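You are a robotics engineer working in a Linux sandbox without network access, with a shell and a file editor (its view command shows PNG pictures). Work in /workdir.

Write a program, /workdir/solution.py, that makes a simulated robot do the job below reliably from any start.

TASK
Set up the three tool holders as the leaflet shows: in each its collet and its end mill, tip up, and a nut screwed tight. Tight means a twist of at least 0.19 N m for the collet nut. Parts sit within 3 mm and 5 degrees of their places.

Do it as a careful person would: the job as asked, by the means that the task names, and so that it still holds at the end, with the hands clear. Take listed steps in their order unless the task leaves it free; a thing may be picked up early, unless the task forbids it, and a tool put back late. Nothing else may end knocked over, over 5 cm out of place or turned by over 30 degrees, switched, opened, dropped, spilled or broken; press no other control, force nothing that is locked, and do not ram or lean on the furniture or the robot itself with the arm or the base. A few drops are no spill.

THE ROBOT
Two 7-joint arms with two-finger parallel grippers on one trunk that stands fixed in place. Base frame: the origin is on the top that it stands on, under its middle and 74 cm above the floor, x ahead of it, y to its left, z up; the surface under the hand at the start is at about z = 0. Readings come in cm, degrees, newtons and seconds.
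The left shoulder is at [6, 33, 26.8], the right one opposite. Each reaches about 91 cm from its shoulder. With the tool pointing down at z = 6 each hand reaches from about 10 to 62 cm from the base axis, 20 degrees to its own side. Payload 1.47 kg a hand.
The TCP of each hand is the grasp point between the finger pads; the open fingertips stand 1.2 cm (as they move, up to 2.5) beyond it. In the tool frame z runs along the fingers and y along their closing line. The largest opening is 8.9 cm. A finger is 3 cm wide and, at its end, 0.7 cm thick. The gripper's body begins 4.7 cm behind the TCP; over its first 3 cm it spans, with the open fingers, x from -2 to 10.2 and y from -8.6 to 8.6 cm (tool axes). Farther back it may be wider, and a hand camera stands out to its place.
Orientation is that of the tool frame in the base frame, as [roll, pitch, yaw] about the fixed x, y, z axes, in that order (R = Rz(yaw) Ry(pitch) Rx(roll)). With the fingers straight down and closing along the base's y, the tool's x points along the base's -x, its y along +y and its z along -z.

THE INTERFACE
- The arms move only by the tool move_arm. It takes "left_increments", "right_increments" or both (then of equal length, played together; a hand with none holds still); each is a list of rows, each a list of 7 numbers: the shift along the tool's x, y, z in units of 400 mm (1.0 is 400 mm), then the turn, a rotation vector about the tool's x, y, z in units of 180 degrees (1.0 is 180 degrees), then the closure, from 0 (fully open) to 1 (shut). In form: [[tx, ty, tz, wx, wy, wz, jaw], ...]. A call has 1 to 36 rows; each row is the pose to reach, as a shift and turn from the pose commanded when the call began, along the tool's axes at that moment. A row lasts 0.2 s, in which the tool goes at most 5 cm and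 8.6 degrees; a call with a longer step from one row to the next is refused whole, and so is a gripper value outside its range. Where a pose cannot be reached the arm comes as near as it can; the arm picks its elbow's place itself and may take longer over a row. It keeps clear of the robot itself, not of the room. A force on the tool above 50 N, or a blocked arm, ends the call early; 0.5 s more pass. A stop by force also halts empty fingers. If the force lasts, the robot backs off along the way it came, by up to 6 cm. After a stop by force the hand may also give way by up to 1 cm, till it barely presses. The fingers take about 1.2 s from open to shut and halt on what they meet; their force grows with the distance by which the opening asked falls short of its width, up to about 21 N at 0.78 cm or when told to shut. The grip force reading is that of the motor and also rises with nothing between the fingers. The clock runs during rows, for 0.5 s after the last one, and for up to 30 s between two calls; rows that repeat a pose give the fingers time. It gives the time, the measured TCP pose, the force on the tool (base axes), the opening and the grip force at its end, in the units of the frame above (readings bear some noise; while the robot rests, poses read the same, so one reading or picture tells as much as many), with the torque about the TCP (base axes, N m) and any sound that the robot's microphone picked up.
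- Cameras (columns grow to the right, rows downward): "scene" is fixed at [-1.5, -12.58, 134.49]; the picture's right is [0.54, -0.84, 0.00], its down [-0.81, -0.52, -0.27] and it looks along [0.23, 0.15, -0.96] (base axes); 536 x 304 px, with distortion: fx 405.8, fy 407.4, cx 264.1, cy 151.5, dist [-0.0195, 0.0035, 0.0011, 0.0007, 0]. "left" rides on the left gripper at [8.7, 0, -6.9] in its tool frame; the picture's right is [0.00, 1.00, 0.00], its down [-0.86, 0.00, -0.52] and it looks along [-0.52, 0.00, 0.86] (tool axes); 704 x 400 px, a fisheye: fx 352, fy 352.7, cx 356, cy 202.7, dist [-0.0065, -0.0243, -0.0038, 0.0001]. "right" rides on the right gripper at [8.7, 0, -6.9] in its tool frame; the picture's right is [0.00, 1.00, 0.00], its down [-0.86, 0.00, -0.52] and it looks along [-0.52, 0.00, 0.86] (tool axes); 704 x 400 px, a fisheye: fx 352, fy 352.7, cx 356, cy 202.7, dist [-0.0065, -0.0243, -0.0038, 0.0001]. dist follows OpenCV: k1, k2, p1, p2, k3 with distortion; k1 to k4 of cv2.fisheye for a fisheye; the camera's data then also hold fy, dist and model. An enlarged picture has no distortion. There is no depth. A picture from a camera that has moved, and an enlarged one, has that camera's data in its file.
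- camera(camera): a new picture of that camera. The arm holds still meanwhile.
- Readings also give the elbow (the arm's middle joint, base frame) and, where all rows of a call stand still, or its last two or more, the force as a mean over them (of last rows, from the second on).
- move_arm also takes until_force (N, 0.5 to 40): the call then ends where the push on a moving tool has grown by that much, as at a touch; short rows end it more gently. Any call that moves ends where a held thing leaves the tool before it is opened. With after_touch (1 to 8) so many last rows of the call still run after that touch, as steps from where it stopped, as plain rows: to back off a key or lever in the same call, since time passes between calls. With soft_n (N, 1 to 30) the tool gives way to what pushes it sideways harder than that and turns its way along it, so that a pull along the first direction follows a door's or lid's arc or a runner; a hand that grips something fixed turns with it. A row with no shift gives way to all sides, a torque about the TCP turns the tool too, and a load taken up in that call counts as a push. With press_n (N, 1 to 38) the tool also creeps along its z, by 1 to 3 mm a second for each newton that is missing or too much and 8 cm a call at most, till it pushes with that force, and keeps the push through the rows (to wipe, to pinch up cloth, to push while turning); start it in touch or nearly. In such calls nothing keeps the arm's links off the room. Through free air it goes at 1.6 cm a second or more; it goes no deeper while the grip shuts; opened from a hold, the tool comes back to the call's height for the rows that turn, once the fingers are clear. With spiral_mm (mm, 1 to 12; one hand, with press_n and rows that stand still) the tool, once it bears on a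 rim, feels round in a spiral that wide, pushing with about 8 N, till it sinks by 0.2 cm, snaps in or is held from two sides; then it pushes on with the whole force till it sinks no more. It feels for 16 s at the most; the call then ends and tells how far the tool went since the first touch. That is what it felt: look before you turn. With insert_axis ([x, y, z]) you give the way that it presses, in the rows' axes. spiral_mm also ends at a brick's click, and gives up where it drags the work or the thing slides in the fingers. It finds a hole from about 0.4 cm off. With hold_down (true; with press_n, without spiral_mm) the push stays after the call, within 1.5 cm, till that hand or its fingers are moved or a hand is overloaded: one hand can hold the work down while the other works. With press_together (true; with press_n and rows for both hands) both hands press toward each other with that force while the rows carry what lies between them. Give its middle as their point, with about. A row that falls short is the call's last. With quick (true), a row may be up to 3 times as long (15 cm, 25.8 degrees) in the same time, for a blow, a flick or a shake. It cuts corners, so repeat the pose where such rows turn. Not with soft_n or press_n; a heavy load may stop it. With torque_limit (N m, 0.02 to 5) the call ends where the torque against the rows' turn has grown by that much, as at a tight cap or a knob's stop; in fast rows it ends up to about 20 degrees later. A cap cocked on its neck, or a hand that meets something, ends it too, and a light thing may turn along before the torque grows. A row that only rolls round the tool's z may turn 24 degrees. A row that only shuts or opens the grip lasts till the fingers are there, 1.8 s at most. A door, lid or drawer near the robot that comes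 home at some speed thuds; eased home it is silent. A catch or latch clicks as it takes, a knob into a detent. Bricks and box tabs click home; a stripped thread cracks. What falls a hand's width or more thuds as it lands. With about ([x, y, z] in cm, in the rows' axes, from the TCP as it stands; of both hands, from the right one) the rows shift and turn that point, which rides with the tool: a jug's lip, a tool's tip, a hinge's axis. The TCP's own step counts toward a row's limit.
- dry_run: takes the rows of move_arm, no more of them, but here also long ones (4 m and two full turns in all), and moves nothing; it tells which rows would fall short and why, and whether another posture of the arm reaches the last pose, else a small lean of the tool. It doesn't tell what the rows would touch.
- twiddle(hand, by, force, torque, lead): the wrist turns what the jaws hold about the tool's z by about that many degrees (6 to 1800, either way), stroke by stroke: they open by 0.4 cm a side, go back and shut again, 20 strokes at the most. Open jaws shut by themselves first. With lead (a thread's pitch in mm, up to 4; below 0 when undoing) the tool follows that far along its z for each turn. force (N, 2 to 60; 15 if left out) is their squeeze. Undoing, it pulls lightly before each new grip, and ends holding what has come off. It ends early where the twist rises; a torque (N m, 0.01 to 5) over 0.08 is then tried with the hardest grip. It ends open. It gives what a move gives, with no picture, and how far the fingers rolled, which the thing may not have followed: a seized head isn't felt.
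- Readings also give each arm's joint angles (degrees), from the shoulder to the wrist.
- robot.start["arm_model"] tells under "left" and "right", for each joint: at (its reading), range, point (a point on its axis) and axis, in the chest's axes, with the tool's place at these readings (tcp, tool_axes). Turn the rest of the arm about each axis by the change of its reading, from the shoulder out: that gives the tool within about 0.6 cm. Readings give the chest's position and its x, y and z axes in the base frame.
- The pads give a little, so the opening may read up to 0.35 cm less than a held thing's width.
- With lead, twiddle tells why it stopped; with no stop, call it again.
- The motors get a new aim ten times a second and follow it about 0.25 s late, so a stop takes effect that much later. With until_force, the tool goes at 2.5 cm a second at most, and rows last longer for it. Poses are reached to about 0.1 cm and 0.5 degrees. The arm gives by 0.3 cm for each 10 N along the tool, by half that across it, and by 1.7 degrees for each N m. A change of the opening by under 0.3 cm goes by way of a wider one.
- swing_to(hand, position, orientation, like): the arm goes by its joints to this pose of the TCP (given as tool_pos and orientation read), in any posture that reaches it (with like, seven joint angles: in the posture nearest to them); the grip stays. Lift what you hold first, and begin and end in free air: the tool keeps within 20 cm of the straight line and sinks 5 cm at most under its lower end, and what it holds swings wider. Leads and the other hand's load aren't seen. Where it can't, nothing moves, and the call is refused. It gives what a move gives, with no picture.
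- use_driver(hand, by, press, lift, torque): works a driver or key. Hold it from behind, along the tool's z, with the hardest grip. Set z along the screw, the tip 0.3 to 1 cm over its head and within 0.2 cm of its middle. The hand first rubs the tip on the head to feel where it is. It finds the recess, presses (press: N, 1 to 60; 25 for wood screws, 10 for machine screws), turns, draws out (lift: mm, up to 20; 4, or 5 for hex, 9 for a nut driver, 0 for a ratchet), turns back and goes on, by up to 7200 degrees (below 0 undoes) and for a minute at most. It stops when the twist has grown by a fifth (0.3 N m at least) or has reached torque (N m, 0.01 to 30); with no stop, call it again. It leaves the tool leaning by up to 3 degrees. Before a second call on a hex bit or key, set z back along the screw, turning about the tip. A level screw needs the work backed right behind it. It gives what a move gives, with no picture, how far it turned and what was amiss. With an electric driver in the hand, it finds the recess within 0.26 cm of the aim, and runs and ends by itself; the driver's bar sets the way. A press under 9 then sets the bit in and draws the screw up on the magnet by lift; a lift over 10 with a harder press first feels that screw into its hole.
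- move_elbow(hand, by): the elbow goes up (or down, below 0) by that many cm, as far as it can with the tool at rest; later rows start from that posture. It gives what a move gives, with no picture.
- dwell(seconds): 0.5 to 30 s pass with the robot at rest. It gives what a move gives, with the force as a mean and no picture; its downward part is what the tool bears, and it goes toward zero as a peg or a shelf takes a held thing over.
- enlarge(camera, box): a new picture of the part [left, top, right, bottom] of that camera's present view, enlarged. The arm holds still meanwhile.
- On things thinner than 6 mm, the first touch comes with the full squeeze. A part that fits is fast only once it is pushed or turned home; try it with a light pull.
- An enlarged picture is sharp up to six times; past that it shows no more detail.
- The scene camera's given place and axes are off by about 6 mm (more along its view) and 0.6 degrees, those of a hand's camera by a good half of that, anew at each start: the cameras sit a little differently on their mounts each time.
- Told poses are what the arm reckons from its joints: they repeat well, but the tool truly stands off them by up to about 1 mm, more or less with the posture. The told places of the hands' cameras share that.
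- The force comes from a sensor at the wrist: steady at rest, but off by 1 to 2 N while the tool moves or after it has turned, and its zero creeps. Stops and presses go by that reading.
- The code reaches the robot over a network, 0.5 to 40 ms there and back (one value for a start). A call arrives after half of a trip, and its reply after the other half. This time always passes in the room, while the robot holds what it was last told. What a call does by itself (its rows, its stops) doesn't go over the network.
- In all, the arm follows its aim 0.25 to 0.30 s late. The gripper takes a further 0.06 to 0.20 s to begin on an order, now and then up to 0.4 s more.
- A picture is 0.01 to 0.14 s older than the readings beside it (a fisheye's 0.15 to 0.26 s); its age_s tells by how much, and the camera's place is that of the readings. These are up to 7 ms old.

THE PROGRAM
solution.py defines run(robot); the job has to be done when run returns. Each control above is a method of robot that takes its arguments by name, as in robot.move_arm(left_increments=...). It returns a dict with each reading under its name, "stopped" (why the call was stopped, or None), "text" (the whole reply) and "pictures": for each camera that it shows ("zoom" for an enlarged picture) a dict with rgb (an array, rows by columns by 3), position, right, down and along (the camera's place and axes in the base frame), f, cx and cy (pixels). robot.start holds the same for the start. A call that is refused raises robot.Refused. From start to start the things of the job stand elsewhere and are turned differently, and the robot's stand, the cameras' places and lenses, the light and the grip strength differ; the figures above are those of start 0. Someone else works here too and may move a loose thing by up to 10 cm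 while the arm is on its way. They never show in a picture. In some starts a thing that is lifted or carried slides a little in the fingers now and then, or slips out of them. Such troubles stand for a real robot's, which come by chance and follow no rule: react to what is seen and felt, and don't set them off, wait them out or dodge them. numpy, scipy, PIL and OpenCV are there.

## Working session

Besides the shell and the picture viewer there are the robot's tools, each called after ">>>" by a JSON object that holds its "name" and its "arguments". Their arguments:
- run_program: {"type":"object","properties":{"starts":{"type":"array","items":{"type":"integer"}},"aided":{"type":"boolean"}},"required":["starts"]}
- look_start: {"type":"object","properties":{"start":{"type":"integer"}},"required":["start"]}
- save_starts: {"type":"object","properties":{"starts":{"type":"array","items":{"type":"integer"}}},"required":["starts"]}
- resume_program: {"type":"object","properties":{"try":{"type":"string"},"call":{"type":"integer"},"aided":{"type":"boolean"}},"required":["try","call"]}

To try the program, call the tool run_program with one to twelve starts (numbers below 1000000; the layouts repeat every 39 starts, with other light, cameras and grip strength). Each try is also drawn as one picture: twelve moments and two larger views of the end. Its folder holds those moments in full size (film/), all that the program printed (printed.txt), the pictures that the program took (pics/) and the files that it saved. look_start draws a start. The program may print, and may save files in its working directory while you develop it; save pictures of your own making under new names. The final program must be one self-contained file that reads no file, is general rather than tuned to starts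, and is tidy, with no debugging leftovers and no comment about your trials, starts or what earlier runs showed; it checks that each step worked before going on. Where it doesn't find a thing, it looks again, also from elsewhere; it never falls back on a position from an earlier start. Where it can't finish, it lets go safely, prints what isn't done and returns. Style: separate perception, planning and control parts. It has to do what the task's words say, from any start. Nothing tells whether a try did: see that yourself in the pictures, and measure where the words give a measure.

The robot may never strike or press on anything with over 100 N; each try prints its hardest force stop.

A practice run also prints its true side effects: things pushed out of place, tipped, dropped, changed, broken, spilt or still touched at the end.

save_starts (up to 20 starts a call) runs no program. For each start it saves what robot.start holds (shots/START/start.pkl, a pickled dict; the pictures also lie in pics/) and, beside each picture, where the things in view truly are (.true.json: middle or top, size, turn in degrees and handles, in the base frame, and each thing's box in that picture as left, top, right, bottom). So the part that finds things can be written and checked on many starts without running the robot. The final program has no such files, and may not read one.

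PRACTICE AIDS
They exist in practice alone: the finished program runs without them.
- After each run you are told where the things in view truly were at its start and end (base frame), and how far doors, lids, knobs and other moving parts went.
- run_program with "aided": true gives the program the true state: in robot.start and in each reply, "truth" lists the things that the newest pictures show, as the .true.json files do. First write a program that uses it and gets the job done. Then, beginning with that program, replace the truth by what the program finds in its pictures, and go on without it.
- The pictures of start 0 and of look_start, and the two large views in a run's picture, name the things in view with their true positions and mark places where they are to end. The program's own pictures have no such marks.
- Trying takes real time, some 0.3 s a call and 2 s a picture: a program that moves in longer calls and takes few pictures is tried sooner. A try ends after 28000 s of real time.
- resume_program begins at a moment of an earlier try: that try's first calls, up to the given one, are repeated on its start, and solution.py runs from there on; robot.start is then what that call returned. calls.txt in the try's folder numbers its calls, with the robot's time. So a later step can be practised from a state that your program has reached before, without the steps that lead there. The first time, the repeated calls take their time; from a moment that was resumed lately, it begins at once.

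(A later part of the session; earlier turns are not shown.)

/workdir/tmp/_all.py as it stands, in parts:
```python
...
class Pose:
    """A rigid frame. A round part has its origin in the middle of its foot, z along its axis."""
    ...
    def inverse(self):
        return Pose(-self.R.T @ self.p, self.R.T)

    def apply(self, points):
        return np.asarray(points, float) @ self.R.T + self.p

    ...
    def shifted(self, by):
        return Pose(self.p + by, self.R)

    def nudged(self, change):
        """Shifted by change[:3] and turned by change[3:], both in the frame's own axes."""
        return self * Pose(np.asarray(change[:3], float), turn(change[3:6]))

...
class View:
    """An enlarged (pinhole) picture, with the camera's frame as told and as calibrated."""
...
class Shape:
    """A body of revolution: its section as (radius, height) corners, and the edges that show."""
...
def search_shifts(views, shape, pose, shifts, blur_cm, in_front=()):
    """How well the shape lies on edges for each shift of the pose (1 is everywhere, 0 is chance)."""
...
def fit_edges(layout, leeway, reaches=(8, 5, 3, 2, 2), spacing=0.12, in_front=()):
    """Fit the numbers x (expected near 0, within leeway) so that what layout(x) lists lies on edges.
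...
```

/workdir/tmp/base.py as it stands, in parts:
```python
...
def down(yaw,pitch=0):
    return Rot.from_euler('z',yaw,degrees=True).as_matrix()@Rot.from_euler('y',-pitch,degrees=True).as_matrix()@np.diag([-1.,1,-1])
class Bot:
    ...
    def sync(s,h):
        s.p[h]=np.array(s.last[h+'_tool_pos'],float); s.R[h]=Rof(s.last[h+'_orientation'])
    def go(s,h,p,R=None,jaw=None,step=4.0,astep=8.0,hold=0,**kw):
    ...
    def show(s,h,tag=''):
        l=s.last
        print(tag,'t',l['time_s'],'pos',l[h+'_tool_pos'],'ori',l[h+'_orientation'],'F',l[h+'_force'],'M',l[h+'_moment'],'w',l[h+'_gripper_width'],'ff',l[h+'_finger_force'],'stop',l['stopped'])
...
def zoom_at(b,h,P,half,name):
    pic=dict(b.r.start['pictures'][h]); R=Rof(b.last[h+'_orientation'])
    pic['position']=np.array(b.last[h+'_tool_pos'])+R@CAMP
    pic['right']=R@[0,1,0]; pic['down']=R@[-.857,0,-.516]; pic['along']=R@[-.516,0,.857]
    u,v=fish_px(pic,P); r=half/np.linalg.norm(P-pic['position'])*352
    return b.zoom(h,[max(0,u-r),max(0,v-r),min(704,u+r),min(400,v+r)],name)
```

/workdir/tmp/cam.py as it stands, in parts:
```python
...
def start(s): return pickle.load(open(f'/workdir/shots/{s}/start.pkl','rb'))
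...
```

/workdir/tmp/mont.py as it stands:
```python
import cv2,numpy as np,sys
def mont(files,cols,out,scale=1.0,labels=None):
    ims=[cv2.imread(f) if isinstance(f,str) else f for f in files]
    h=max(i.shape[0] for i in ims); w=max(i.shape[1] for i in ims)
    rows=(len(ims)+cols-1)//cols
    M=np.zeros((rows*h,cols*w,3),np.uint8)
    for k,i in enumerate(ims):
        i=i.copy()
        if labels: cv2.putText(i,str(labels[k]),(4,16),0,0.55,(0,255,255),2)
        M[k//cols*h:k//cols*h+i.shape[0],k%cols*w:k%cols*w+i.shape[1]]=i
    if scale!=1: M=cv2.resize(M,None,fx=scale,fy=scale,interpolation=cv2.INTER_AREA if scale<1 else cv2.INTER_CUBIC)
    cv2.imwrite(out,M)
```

View /workdir/tmp/a.png

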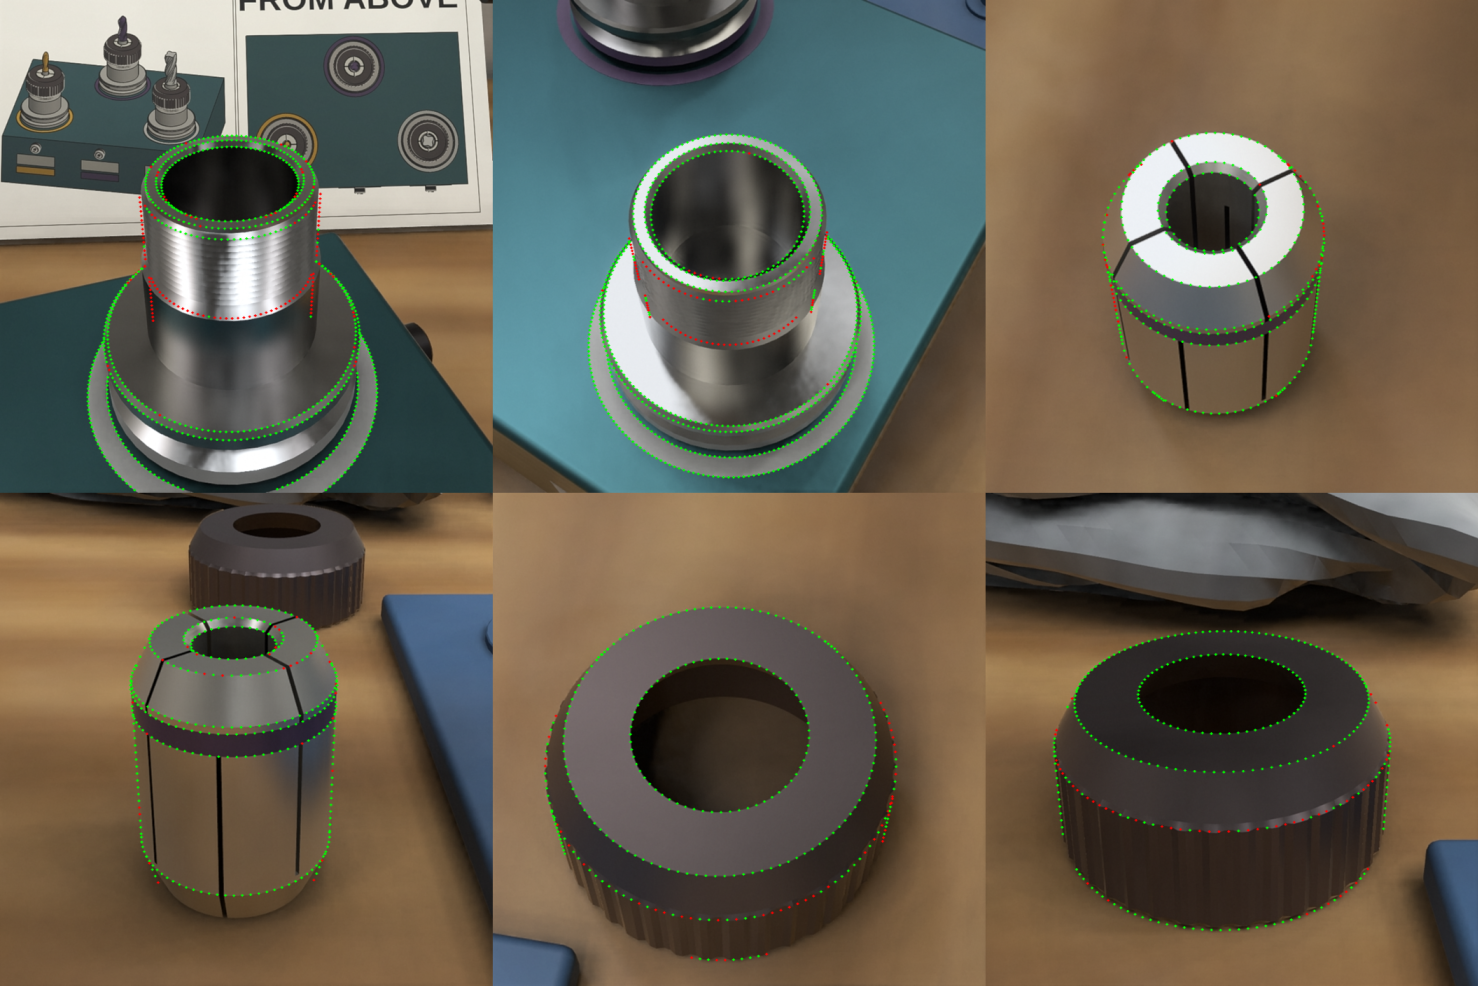

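```bash
cd /workdir; cat > src/c_shapes.py <<'E'


BLOCK_TOP = 7.4
HOLDER = Shape(
    [(0, 0), (3.0, 0), (3.15, 0.3), (3.15, 1.7), (3.05, 1.8), (2.1, 1.8), (2.1, 3.75), (1.96, 3.8), (1.96, 5.79),
     (1.853, 5.9), (1.625, 5.9), (1.52, 5.79), (1.52, 2.7), (0, 2.7)],
    rings=[(3.708, 0.02), (3.24, 0.02), (3.15, 1.7), (3.05, 1.8), (1.853, 5.9), (1.625, 5.9), (1.52, 5.78)],
    sides=[((1.96, 4.0), (1.96, 5.7))])
NUT = Shape(
    [(2.05, 0), (2.45, 0), (2.49, 0.05), (2.49, 1.65), (2.14, 2.26), (1.226, 2.26), (1.55, 1.7), (2.05, 1.7)],
    rings=[(1.226, 2.26), (2.14, 2.26), (2.45, 0.02)],
    sides=[((2.49, 0.1), (2.49, 1.6)), ((2.48, 1.66), (2.14, 2.26))])


def collet_shape(bore):
    return Shape(
        [(bore, 0), (1.25, 0), (1.5, 0.7), (1.5, 3.5), (1.2, 4.1), (bore + 0.1, 4.1), (bore, 4.0)],
        rings=[(1.2, 4.1), (bore + 0.1, 4.1), (bore, 4.0), (1.5, 3.5), (1.51, 3.4), (1.51, 3.05), (1.5, 0.7),
               (1.25, 0), (bore, 0)],
        sides=[((1.5, 0.75), (1.5, 3.0)), ((1.5, 3.5), (1.2, 4.1)), ((1.25, 0), (1.5, 0.7))])
E
cat > tmp/exp1.py <<'E'
def Vw(b,h,P,half,name,he=np.zeros(6)):
    return View(zoom_at(b,h,np.array(P,float),half,name),he,b.last[h+'_gripper_width'])
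def loc(v,S,guess,r=.8,infront=()):
    g=np.concatenate([grid(r,.06)+[0,0,dz] for dz in (-.3,-.15,0,.15,.3)]); s=search_shifts([v],S,guess,g,0.03,infront); p=guess.shifted(g[s.argmax()])
    x,sup=fit_edges(lambda x:[(v,v.camera,S,p.shifted(x))],[.3,.3,.3],(6,4,2,2),in_front=infront); return p.shifted(x),sup
def grid(r,step):
    g=np.arange(-r,r+1e-6,step); return np.array([[x,y,0] for x in g for y in g])
def calib(b,h,H,yaws):
    V=[];P=[]
    for i,y in enumerate(yaws):
        b.go(h,[H[0],H[1],21],down(y),hold=4); v=Vw(b,h,H+[0,0,4],5,f'cal_{h}{i}'); p,s=loc(v,HOLDER,Pose(H),1.3); V.append(v);P.append(p); print(p.p,s)
    loc_=[v.told.inverse().apply([p.p,p.at(6)]) for v,p in zip(V,P)]
    from scipy.optimize import least_squares
    f=lambda x:np.r_[np.concatenate([(v.told.nudged(x[:6]).apply(l)-[x[6:],x[6:]+6*UP]).ravel()/.02 for v,l in zip(V,loc_)]),x[:3]/.3,x[3:6]/.006,(x[8]-7.4)/.06]
    x0=least_squares(f,np.r_[np.zeros(6),H]).x
    x,s=fit_edges(lambda x:[(v,v.told.nudged(x0[:6]+x[:6]),HOLDER,Pose(x0[6:]+x[6:])) for v in V],[.3]*3+[.006]*3+[1,1,.05])
    print('calib',(x0+x).round(3),s); return (x0+x)[:6],(x0+x)[6:]
def settle(b,h,p,R=None):
    p=np.array(p,float); R=b.R[h] if R is None else R
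    b.go(h,p,R,hold=2)
    for i in range(3):
        e=p-np.array(b.last[h+'_tool_pos'])
        if np.linalg.norm(e)<0.03: break
        b.go(h,b.p[h]+e,hold=1); print('  settle',e.round(2),'->',(p-np.array(b.last[h+'_tool_pos'])).round(2))
def tr(b,name):
    for t in b.r.camera(camera='scene').get('truth',[])+b.r.camera(camera='left').get('truth',[]):
        if name in t['name'] and t['centre'][2]>7: print('   truth',t); break
J=lambda w:1-w/8.88
def run(robot):
    np.set_printoptions(suppress=True,precision=3)
    b=Bot(robot); h='left'
    a=math.radians(18); Rb=np.array([[math.cos(a),-math.sin(a)],[math.sin(a),math.cos(a)]])
    H=np.r_[np.array([32.1,5.6])+Rb@[0,5.3],7.4]
    he,H=calib(b,h,H,(0,100,200))
    b.go(h,[34.4,42.8,22],down(90),jaw=J(5))
    b.go(h,[34.4,42.8,10],hold=4); CM=collet_shape(.615)
    v=Vw(b,h,[34.4,42.8,2],3.5,'c_pre',he); p,s=loc(v,CM,Pose(np.array([34.4,42.8,0]))); print('collet',p.p,s)
    settle(b,h,p.p+[0,0,2.2+2.46]); b.go(h,b.p[h],jaw=1); b.show(h,'grip')
    held=Pose(np.array(b.last[h+'_tool_pos']),b.R[h]).inverse()*p
    b.go(h,b.p[h]+[0,0,16]); b.go(h,[H[0],H[1],13.3+4.66+2.5],hold=4); b.show(h,'hover')
    v=Vw(b,h,[H[0],H[1],15],5,'c_hov',he); c,s=loc(v,CM,v.tool*held); hp,s2=loc(v,HOLDER,Pose(H),.5,[(CM,c)]); print('inhand',v.tool.inverse().apply(c.p),held.p,s,'holder',hp.p,s2)
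    tgt=np.array(b.last[h+'_tool_pos'])+hp.at(5.9)-c.p
    settle(b,h,tgt+[0,0,.3]); Vw(b,h,[H[0],H[1],14],4,'c_near',he)
    z=b.p[h].copy()
    for d in (.8,1.3,1.8,2.3): b.go(h,z-[0,0,d],step=.3,hold=2,until_force=8); b.show(h,f'ins{d}')
    b.go(h,b.p[h],jaw=J(4.2),hold=2); b.show(h,'open'); b.go(h,b.p[h]+[0,0,4],hold=4)
    v=Vw(b,h,[H[0],H[1],12],5,'c_done',he); c,s=loc(v,CM,Pose(H+[0,0,2.7]),.1,[(HOLDER,hp)]); print('seated',c.p-hp.p,s); tr(b,'medium collet')
    b.go(h,[34,32,26])
    # mill
    h='right'; b.go(h,[H[0],H[1]-8,26],down(0)); her,Hr=calib(b,h,H,(0,-100,-200))
    b.go(h,[H[0],H[1],26],down(-90)); b.go(h,[33.9,-19.5,24],jaw=J(3.5)); b.go(h,[33.9,-19.5,14],hold=4); Vw(b,h,[33.9,-19.5,4],4,'m_pre',her)
    settle(b,h,[33.9,-19.5,0.8+4.7+2.49]); b.go(h,b.p[h],jaw=1); b.show(h,'grip'); Vw(b,h,[33.9,-19.5,5],4,'m_grip',her)
    b.go(h,b.p[h]+[0,0,4],step=1); b.show(h,'lift'); b.go(h,b.p[h]+[0,0,13]); b.go(h,[Hr[0],Hr[1],14.2+7.19+2],hold=4); b.show(h,'hover')
    v=Vw(b,h,[H[0],H[1],16.5],4.5,'m_hov',her); hp,s2=loc(v,HOLDER,Pose(Hr),.3,[(CM,Pose(Hr+[0,0,2.7]))]); print(hp.p,s2)
    settle(b,h,hp.p+[0,0,6.8+7.19+.3]); Vw(b,h,[H[0],H[1],15],3,'m_near',her)
    z=b.p[h].copy()
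    for d in (.7,1.2,2,3,4,4.6):
        b.go(h,z-[0,0,d],step=.3,hold=2,until_force=8); b.show(h,f'ins{d}')
        if b.last['stopped']: break
    Vw(b,h,[H[0],H[1],15],3,'m_in',her)
E
cat src/*.py tmp/base.py tmp/exp1.py > solution.py
```

```text
(no output)
```

>>> {"name": "run_program", "arguments": {"starts": [0], "aided": true}}

```text
start 0: the program ran to its end; ended at 90 s after 65 calls; force stops 0; side effects: cc mill is still touched; picture: runs/009_start0/film.png
truly, at the start (base frame, cm): setting block middle [32.1, 5.6, 6.7], turned 18.0 degrees; small collet middle [48.0, 22.3, 2.1], turned 167.0 degrees; small end mill middle [26.9, -16.5, 4.6], turned -90.0 degrees; medium collet middle [34.4, 42.8, 2.1], turned -142.0 degrees; medium end mill middle [33.9, -19.5, 5.0], turned -90.0 degrees; large collet middle [18.7, 38.4, 2.1], turned -27.0 degrees; large end mill middle [40.9, -22.5, 5.4], turned -90.0 degrees; collet nut middle [46.0, 41.8, 1.1], turned -174.0 degrees; collet nut middle [19.4, 26.5, 1.1], turned 114.0 degrees; collet nut middle [41.8, 29.6, 2.0], turned -177.0 degrees; end mill board middle [33.5, -19.5, 1.7], turned -90.0 degrees; leaflet middle [65.0, 11.8, 13.3], turned -87.0 degrees; collet board middle [33.5, 30.5, 0.9], turned -90.0 degrees; blue t-shirt middle [61.9, -34.3, 4.4], its own corners (two of the hem, then the upper outer ends) [[61.8, -22.0, 0.2], [62.6, -36.2, 0.1], [52.3, -24.1, 0.1], [67.6, -27.1, 0.1]], the middle of its top edge [58.5, -47.9, 0.5], 13% lying open; window housing middle [54.5, -10.5, 73.6], turned -90.0 degrees
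truly, at the end (base frame, cm): setting block middle [32.1, 5.6, 6.7], turned 18.0 degrees; small collet middle [48.0, 22.3, 2.1], turned 167.0 degrees; small end mill middle [26.9, -16.5, 4.6], turned -90.0 degrees; medium collet middle [30.4, 10.9, 12.4], turned -140.0 degrees; medium end mill middle [30.4, 10.9, 14.5], turned -90.0 degrees; large collet middle [18.7, 38.4, 2.1], turned -27.0 degrees; large end mill middle [40.9, -22.5, 5.4], turned -90.0 degrees; collet nut middle [46.0, 41.8, 1.1], turned -174.0 degrees; collet nut middle [19.4, 26.5, 1.1], turned 114.0 degrees; collet nut middle [41.8, 29.6, 2.0], turned -177.0 degrees; collet board middle [33.5, 30.5, 0.9], turned -90.0 degrees; end mill board middle [33.5, -19.5, 1.7], turned -90.0 degrees; leaflet middle [65.0, 11.8, 13.3], turned -87.0 degrees; grey t-shirt middle [61.4, 45.2, 5.4], its own corners (two of the hem, then the upper outer ends) [[58.5, 36.4, 0.2], [60.3, 41.2, 0.1], [67.5, 34.9, 1.7], [65.7, 38.0, 0.5]], the middle of its top edge [61.9, 48.2, 9.8], 10% lying open
 0.2, -90.1] F [-0.3, -0.2, -1.6] M [0.04, -0.05, 0.0] w 2.97 ff 21.2 stop None
ins1.3 t 33.6 pos [30.34, 10.82, 16.99] ori [179.9, 0.2, -90.1] F [0.1, -0.1, -1.6] M [0.02, 0.02, 0.0] w 2.97 ff 20.3 stop None
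ins1.8 t 34.9 pos [30.35, 10.84, 16.5] ori [179.9, 0.2, -90.1] F [0.1, 0.3, -1.4] M [-0.04, 0.01, 0.0] w 2.97 ff 20.3 stop None
ins2.3 t 36.3 pos [30.35, 10.86, 15.98] ori [179.9, 0.2, -90.1] F [-0.4, 0.1, -1.5] M [-0.02, -0.05, 0.01] w 2.97 ff 21.0 stop None
open t 37.8 pos [30.35, 10.86, 15.98] ori [179.9, 0.2, -90.1] F [-0.2, 0.0, 0.0] M [0.0, -0.03, 0.0] w 4.19 ff 0.0 stop None
seated [-0.018 -0.028  2.897] 0.8873720136518771
   truth {'name': 'medium collet', 'centre': [30.4, 10.8, 12.4], 'size': [3.0, 3.0, 4.1], 'yaw': -140.0, 'tilt': 0, 'foot_top_z': [10.3, 14.4]}
[29.966 11.022  7.28 ] 0.7883817427385892
[30.518 11.061  7.284] 0.856353591160221
[30.48  10.555  7.301] 0.8340248962655602
calib [-0.255  0.271  0.034 -0.002  0.002  0.003 30.263 10.822  7.398] 0.742054352832796
  settle [-0.03 -0.02 -0.08] -> [0.05 0.02 0.04]
  settle [0.05 0.02 0.04] -> [-0.03 -0.03  0.03]
  settle [-0.03 -0.03  0.03] -> [-0.02 -0.03  0.03]
grip t 71.2 pos [33.89, -19.53, 7.94] ori [-179.9, -0.2, 89.9] F [-0.4, 0.3, 0.9] M [0.0, 0.08, -0.01] w 1.19 ff 20.6 stop None
lift t 72.5 pos [33.87, -19.57, 12.03] ori [180.0, -0.1, 89.9] F [0.3, 0.3, 0.1] M [-0.04, 0.06, -0.01] w 1.19 ff 20.7 stop None
hover t 76.9 pos [30.2, 10.8, 23.33] ori [180.0, -0.1, 89.9] F [0.2, 0.1, 0.1] M [-0.02, 0.04, -0.01] w 1.19 ff 21.2 stop None
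[30.281 10.797  7.392] 0.8787878787878788
  settle [0.04 0.07 0.02] -> [-0.04  0.01  0.01]
  settle [-0.04  0.01  0.01] -> [ 0.   -0.07 -0.03]
  settle [ 0.   -0.07 -0.03] -> [-0.06 -0.   -0.03]
ins0.7 t 82.6 pos [30.3, 10.78, 21.01] ori [179.9, -0.1, 89.9] F [0.3, 0.2, -0.5] M [-0.04, -0.06, 0.0] w 1.19 ff 20.9 stop None
ins1.2 t 83.9 pos [30.3, 10.79, 20.47] ori [180.0, -0.1, 89.9] F [0.4, -0.2, -0.5] M [0.0, 0.0, 0.0] w 1.19 ff 21.0 stop None
ins2 t 85.5 pos [30.31, 10.8, 19.67] ori [180.0, -0.1, 89.9] F [0.2, 0.2, -0.7] M [-0.03, 0.01, 0.01] w 1.19 ff 20.8 stop None
ins3 t 87.2 pos [30.28, 10.75, 18.69] ori [180.0, -0.1, 89.9] F [0.0, -0.2, -0.7] M [0.04, -0.02, 0.0] w 1.19 ff 21.1 stop None
ins4 t 89.0 pos [30.31, 10.8, 17.67] ori [180.0, -0.1, 89.9] F [-0.1, 0.0, -0.6] M [-0.01, -0.02, -0.01] w 1.19 ff 21.7 stop None
ins4.6 t 90.3 pos [30.33, 10.83, 17.39] ori [-179.9, -0.1, 89.8] F [-1.0, -2.4, 5.4] M [-0.11, 0.1, 0.0] w 1.19 ff 21.1 stop None
```

```bash
cd /workdir; d=runs/009_start0; head -22 $d/printed.txt; python3 -c "
import sys,cv2; sys.path.insert(0,'tmp')
from mont import mont
mont([cv2.rotate(cv2.imread('$d/'+f+'.png'),cv2.ROTATE_180) for f in ['c_hov','c_near','c_done','m_grip','m_hov','m_near']],3,'tmp/a.png',.7)"
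```

```text
[29.987 11.     7.093] 0.8769017980636238
[30.293 10.445  7.071] 0.953103448275862
[30.79  10.843  7.094] 0.7831491712707183
calib [-0.229  0.453 -0.08  -0.002  0.003  0.003 30.378 10.848  7.388] 0.9594656840165822
collet [34.395 42.756  0.053] 0.8717277486910995
  settle [-0.06 -0.03 -0.01] -> [0.05 0.03 0.  ]
  settle [0.05 0.03 0.  ] -> [ 0.04  0.02 -0.01]
  settle [ 0.04  0.02 -0.01] -> [-0.06 -0.04 -0.01]
grip t 22.0 pos [34.45, 42.8, 4.72] ori [179.9, 0.1, -90.1] F [-0.5, -0.2, -0.1] M [0.0, -0.1, 0.01] w 2.97 ff 21.2 stop None
hover t 26.5 pos [30.38, 10.85, 20.48] ori [179.9, 0.2, -90.1] F [-0.7, -0.4, -1.6] M [0.03, -0.14, 0.01] w 2.97 ff 20.9 stop None
inhand [ 0.032 -0.003  4.667] [0.044 0.055 4.667] 0.88125 holder [30.4   10.87   7.399] 0.9400352733686067
  settle [-0.04 -0.06  0.03] -> [ 0.01  0.09 -0.02]
  settle [ 0.01  0.09 -0.02] -> [-0.01 -0.06  0.01]
  settle [-0.01 -0.06  0.01] -> [-0.01 -0.06  0.01]
ins0.8 t 32.2 pos [30.3, 10.86, 17.45] ori [179.9, 0.2, -90.1] F [-0.3, -0.2, -1.6] M [0.04, -0.05, 0.0] w 2.97 ff 21.2 stop None
ins1.3 t 33.6 pos [30.34, 10.82, 16.99] ori [179.9, 0.2, -90.1] F [0.1, -0.1, -1.6] M [0.02, 0.02, 0.0] w 2.97 ff 20.3 stop None
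ins1.8 t 34.9 pos [30.35, 10.84, 16.5] ori [179.9, 0.2, -90.1] F [0.1, 0.3, -1.4] M [-0.04, 0.01, 0.0] w 2.97 ff 20.3 stop None
ins2.3 t 36.3 pos [30.35, 10.86, 15.98] ori [179.9, 0.2, -90.1] F [-0.4, 0.1, -1.5] M [-0.02, -0.05, 0.01] w 2.97 ff 21.0 stop None
open t 37.8 pos [30.35, 10.86, 15.98] ori [179.9, 0.2, -90.1] F [-0.2, 0.0, 0.0] M [0.0, -0.03, 0.0] w 4.19 ff 0.0 stop None
seated [-0.018 -0.028  2.897] 0.8873720136518771
   truth {'name': 'medium collet', 'centre': [30.4, 10.8, 12.4], 'size': [3.0, 3.0, 4.1], 'yaw': -140.0, 'tilt': 0, 'foot_top_z': [10.3, 14.4]}
[29.966 11.022  7.28 ] 0.7883817427385892
```

View /workdir/tmp/a.png

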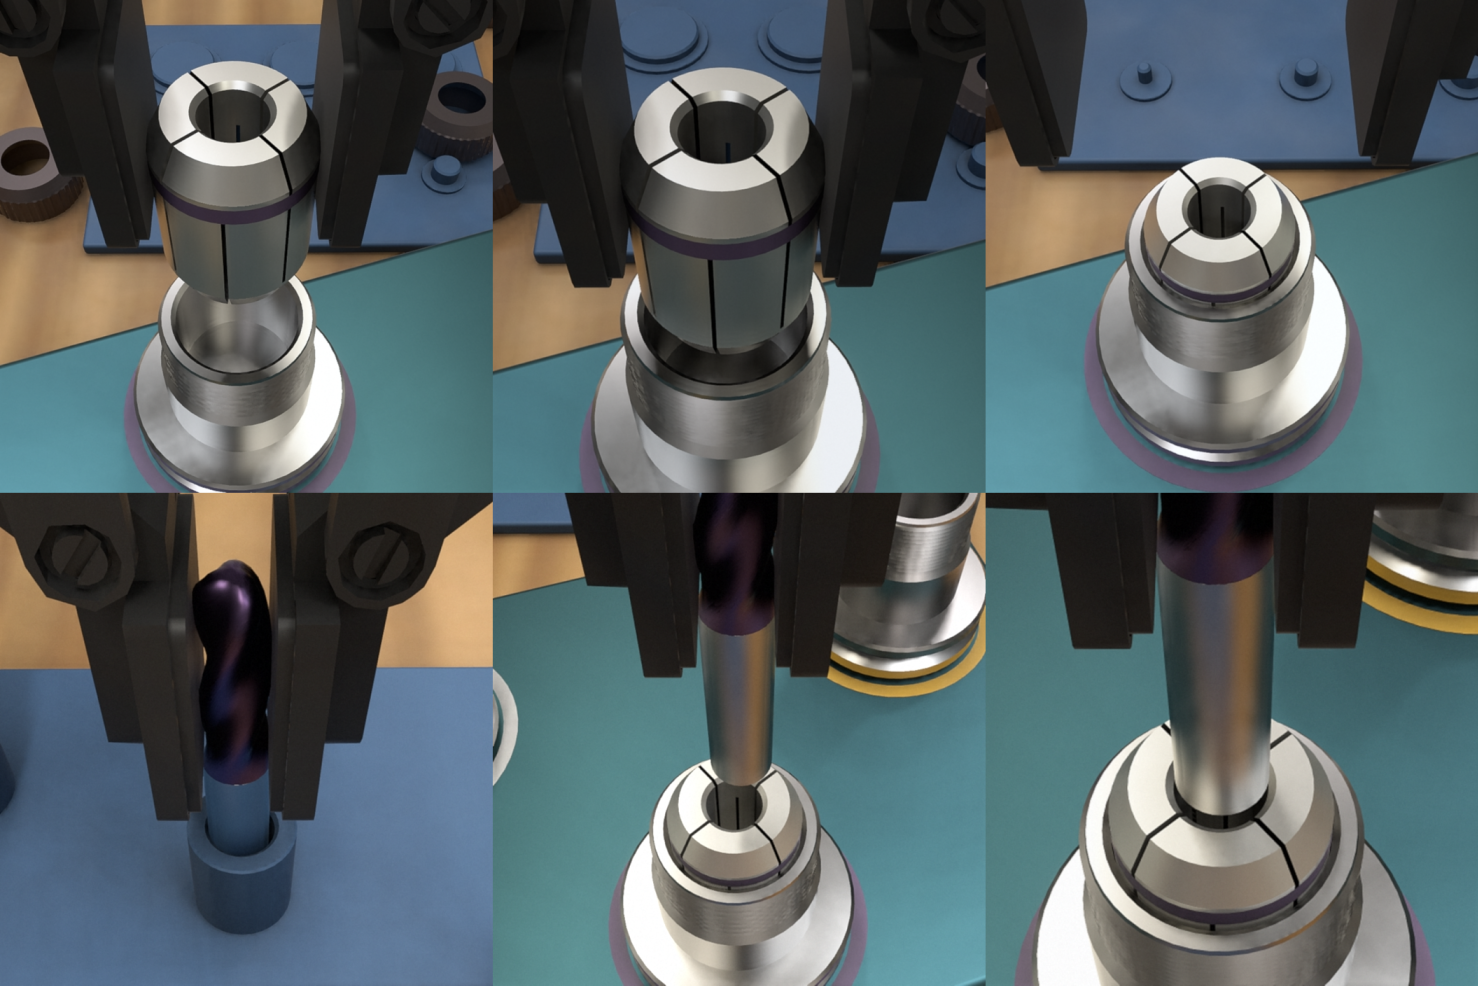

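```bash
cd /workdir; tail -3 runs/009_start0/calls.txt; python3 - <<'E'
s=open('tmp/base.py').read()
s=s.replace("pic=dict(b.r.start['pictures'][h]);","pic=dict(f=352.,fy=352.7,cx=356.,cy=202.7,dist=[-0.0065,-0.0243,-0.0038,0.0001]);")
open('tmp/base.py','w').write(s)
s=open('tmp/exp1.py').read()
open('tmp/expc.py','w').write(s[:s.index('def run(')])
E
cat > tmp/exp2.py <<'E'
def run(robot):
    np.set_printoptions(suppress=True,precision=3)
    b=Bot(robot); h='right'; b.jaw['left']=J(5); print(list(robot.start.keys())[-6:])
    he=np.array([-0.229,0.453,-0.08,-0.002,0.003,0.003]); H=np.array([30.38,10.85,7.4])
    b.go(h,b.p[h],jaw=J(3),hold=1); b.show(h,'open'); b.go(h,b.p[h]+[0,0,8]); b.go(h,[34,-25,27])
    h='left'; b.go(h,[46,41.8,20],down(90),jaw=J(7)); b.go(h,[46,41.8,9],hold=4)
    v=Vw(b,h,[46,41.8,1],3.5,'n_pre',he); p,s=loc(v,NUT,Pose(np.array([46,41.8,0]))); print(p.p,s)
    b.go(h,p.p+[0,0,.6+2.26],hold=1); b.go(h,b.p[h],jaw=1); b.show(h,'grip'); held=Pose(b.p[h],b.R[h]).inverse()*p
    b.go(h,b.p[h]+[0,0,20]); b.go(h,[H[0],H[1],22.9],hold=4); b.show(h,'hover')
    v=Vw(b,h,[H[0],H[1],17],6,'n_hov',he); c,s=loc(v,NUT,v.tool*held); hp,s2=loc(v,HOLDER,Pose(H),.5,[(NUT,c)]); print('inhand',v.tool.inverse().apply(c.p),held.p,s,'holder',hp.p,s2)
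    tgt=b.p[h]+hp.at(5.9)-c.p; print('tcp with nut foot at rim',tgt)
    b.go(h,tgt+[0,0,1.5],hold=3); Vw(b,h,[H[0],H[1],15],4.5,'n_near',he)
    for d in (-.5,0,.3,.6,1,1.3):
        b.go(h,tgt-[0,0,d],step=.2,hold=2,until_force=5); b.show(h,f'ins{d}')
        if b.last['stopped']: break
    tr(b,'nut'); Vw(b,h,[H[0],H[1],14],4.5,'n_on',he)
    for k in range(8):
        r=robot.twiddle(hand=h,by=360,lead=1.5,torque=0.3); b.last=r; b.show(h,'tw'); print([l for l in r['text'].split('\n') if not l.startswith(('left_','right_','chest','time'))],r['left_joint angles']); tr(b,'nut')
        if r['stopped']: break
    b.sync(h); Vw(b,h,[H[0],H[1],14],4.5,'n_end',he)
E
cat src/*.py tmp/base.py tmp/expc.py tmp/exp2.py > solution.py
```

```text
63 89.0 s move_arm
64 90.3 s move_arm
65 90.4 s enlarge
```

>>> {"name": "resume_program", "arguments": {"try": "runs/009_start0", "call": 64, "aided": true}}

```text
start 0: the program ran to its end; ended at 246 s after 33 calls; force stops 0; side effects: none; picture: runs/010_start0/film.png
truly, at the start (base frame, cm): setting block middle [32.1, 5.6, 6.7], turned 18.0 degrees; small collet middle [48.0, 22.3, 2.1], turned 167.0 degrees; small end mill middle [26.9, -16.5, 4.6], turned -90.0 degrees; medium collet middle [34.4, 42.8, 2.1], turned -142.0 degrees; medium end mill middle [33.9, -19.5, 5.0], turned -90.0 degrees; large collet middle [18.7, 38.4, 2.1], turned -27.0 degrees; large end mill middle [40.9, -22.5, 5.4], turned -90.0 degrees; collet nut middle [46.0, 41.8, 1.1], turned -174.0 degrees; collet nut middle [19.4, 26.5, 1.1], turned 114.0 degrees; collet nut middle [41.8, 29.6, 2.0], turned -177.0 degrees; end mill board middle [33.5, -19.5, 1.7], turned -90.0 degrees; leaflet middle [65.0, 11.8,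 13.3], turned -87.0 degrees; collet board middle [33.5, 30.5, 0.9], turned -90.0 degrees; blue t-shirt middle [61.9, -34.3, 4.4], its own corners (two of the hem, then the upper outer ends) [[61.8, -22.0, 0.2], [62.6, -36.2, 0.1], [52.3, -24.1, 0.1], [67.6, -27.1, 0.1]], the middle of its top edge [58.5, -47.9, 0.5], 13% lying open; window housing middle [54.5, -10.5, 73.6], turned -90.0 degrees
truly, at the end (base frame, cm): setting block middle [32.1, 5.6, 6.7], turned 18.0 degrees; small collet middle [48.0, 22.3, 2.1], turned 167.0 degrees; small end mill middle [26.9, -16.5, 4.6], turned -90.0 degrees; medium collet middle [30.4, 10.9, 12.4], turned -140.0 degrees; medium end mill middle [30.4, 10.9, 14.5], turned -90.0 degrees; large collet middle [18.7, 38.4, 2.1], turned -27.0 degrees; large end mill middle [40.9, -22.5, 5.4], turned -90.0 degrees; collet nut middle [30.4, 10.8, 13.3], turned -170.0 degrees; collet nut middle [19.4, 26.5, 1.1], turned 114.0 degrees; collet nut middle [41.8, 29.6, 2.0], turned -177.0 degrees; collet board middle [33.5, 30.5, 0.9], turned -90.0 degrees; end mill board middle [33.5, -19.5, 1.7], turned -90.0 degrees; leaflet middle [65.0, 11.8, 13.3], turned -87.0 degrees; blue t-shirt middle [61.9, -34.3, 4.4], its own corners (two of the hem, then the upper outer ends) [[61.8, -22.0, 0.2], [62.6, -36.2, 0.1], [52.3, -24.1, 0.1], [67.6, -27.1, 0.1]], the middle of its top edge [58.5, -47.9, 0.5], 13% lying open
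30.35, 10.83, 16.66] ori [180.0, -0.1, -90.2] F [-0.2, 0.1, -1.1] M [-0.01, -0.02, 0.0] w 4.95 ff 21.3 stop None
ins0 t 113.6 pos [30.37, 10.82, 16.17] ori [180.0, -0.1, -90.2] F [0.3, 0.1, -1.7] M [-0.02, 0.04, 0.0] w 4.95 ff 21.3 stop None
ins0.3 t 115.0 pos [30.35, 10.78, 15.87] ori [180.0, -0.1, -90.1] F [-0.2, -0.5, -1.3] M [-0.02, -0.01, 0.0] w 4.95 ff 20.6 stop None
stopped stopped in row 4 (left hand): the force on the tool changed by as much as was asked; the commanded pose now lies on the row's line, as far along as the tool got
ins0.6 t 116.3 pos [30.34, 10.78, 15.7] ori [180.0, -0.1, -90.2] F [-0.3, -0.2, 0.1] M [0.01, 0.05, -0.01] w 4.95 ff 20.1 stop stopped in row 4 (left hand): the force on the tool changed by as much as was asked; the commanded pose now lies on the row's line, as far along as the tool got
   truth {'name': 'collet nut', 'centre': [30.4, 10.8, 13.9], 'size': [5.0, 5.0, 2.2], 'yaw': -173.0, 'tilt': 0, 'foot_top_z': [12.8, 15.0]}
tw t 146.9 pos [30.33, 10.85, 15.54] ori [179.9, 0.0, -90.5] F [0.2, 0.3, 0.1] M [-0.04, 0.03, 0.0] w 7.49 ff 0.1 stop None
['fingers rolled: 360.0', 'strokes: 4'] [67.9, -24.2, -25.3, 151.0, -12.7, 51.9, -38.0]
   truth {'name': 'collet nut', 'centre': [30.4, 10.8, 13.7], 'size': [5.0, 5.0, 2.2], 'yaw': -170.0, 'tilt': 0, 'foot_top_z': [12.6, 14.9]}
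tw t 177.7 pos [30.36, 10.82, 15.48] ori [179.5, -0.2, -90.5] F [0.1, 0.2, 0.1] M [-0.02, 0.01, 0.0] w 7.36 ff 0.0 stop None
['fingers rolled: 360.0', 'strokes: 4'] [68.3, -23.9, -25.9, 150.8, -12.4, 51.9, -38.4]
   truth {'name': 'collet nut', 'centre': [30.4, 10.8, 13.6], 'size': [5.0, 5.0, 2.2], 'yaw': -170.0, 'tilt': 0, 'foot_top_z': [12.5, 14.7]}
tw t 208.3 pos [30.38, 10.84, 15.4] ori [178.3, -0.3, -90.7] F [0.0, 0.2, 0.3] M [-0.03, -0.01, 0.0] w 7.36 ff 0.0 stop None
['fingers rolled: 360.0', 'strokes: 4'] [69.6, -23.4, -27.6, 150.1, -11.7, 52.5, -39.5]
   truth {'name': 'collet nut', 'centre': [30.4, 10.8, 13.4], 'size': [5.0, 5.0, 2.2], 'yaw': -170.0, 'tilt': 0, 'foot_top_z': [12.3, 14.6]}
tw t 246.1 pos [30.41, 10.9, 15.33] ori [177.8, 0.0, -90.4] F [-0.3, 0.5, 0.2] M [-0.06, -0.04, 0.01] w 7.39 ff 0.0 stop the twist at the wrist rose to the torque asked for
['fingers rolled: 332.0', 'strokes: 5', 'stopped: the twist at the wrist rose to the torque asked for'] [60.6, -21.5, -19.0, 149.9, -6.8, 52.3, -43.2]
   truth {'name': 'collet nut', 'centre': [30.4, 10.8, 13.3], 'size': [5.0, 5.0, 2.2], 'yaw': -170.0, 'tilt': 0, 'foot_top_z': [12.2, 14.4]}
```

```bash
cd /workdir; d=runs/010_start0; head -7 $d/printed.txt; python3 -c "
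import sys,cv2; sys.path.insert(0,'tmp')
from mont import mont
mont([cv2.rotate(cv2.imread('$d/'+f+'.png'),cv2.ROTATE_180) for f in ['n_hov','n_near','n_on','n_end']],4,'tmp/a.png',.6)"
```

```text
["right joints allow a turn about the tool's z of", 'chest position', 'chest axes', 'truth', 'pictures', 'arm_model']
open t 92.1 pos [30.32, 10.79, 17.39] ori [-180.0, -0.1, 89.9] F [0.0, -0.1, -0.2] M [0.01, -0.01, 0.0] w 3.0 ff 0.1 stop None
[46.026 41.727  0.073] 0.9711538461538461
grip t 102.5 pos [46.05, 41.66, 2.93] ori [180.0, -0.2, -90.2] F [0.3, 0.5, 0.3] M [-0.09, 0.03, 0.01] w 4.95 ff 20.9 stop None
hover t 108.2 pos [30.37, 10.84, 22.97] ori [180.0, -0.1, -90.2] F [0.2, 0.0, -1.5] M [-0.02, 0.03, 0.0] w 4.95 ff 21.1 stop None
inhand [-0.054 -0.011  2.858] [0.   0.   2.86] 0.9144144144144144 holder [30.404 10.835  7.384] 0.8
tcp with nut foot at rim [30.323 10.806 16.077]
```

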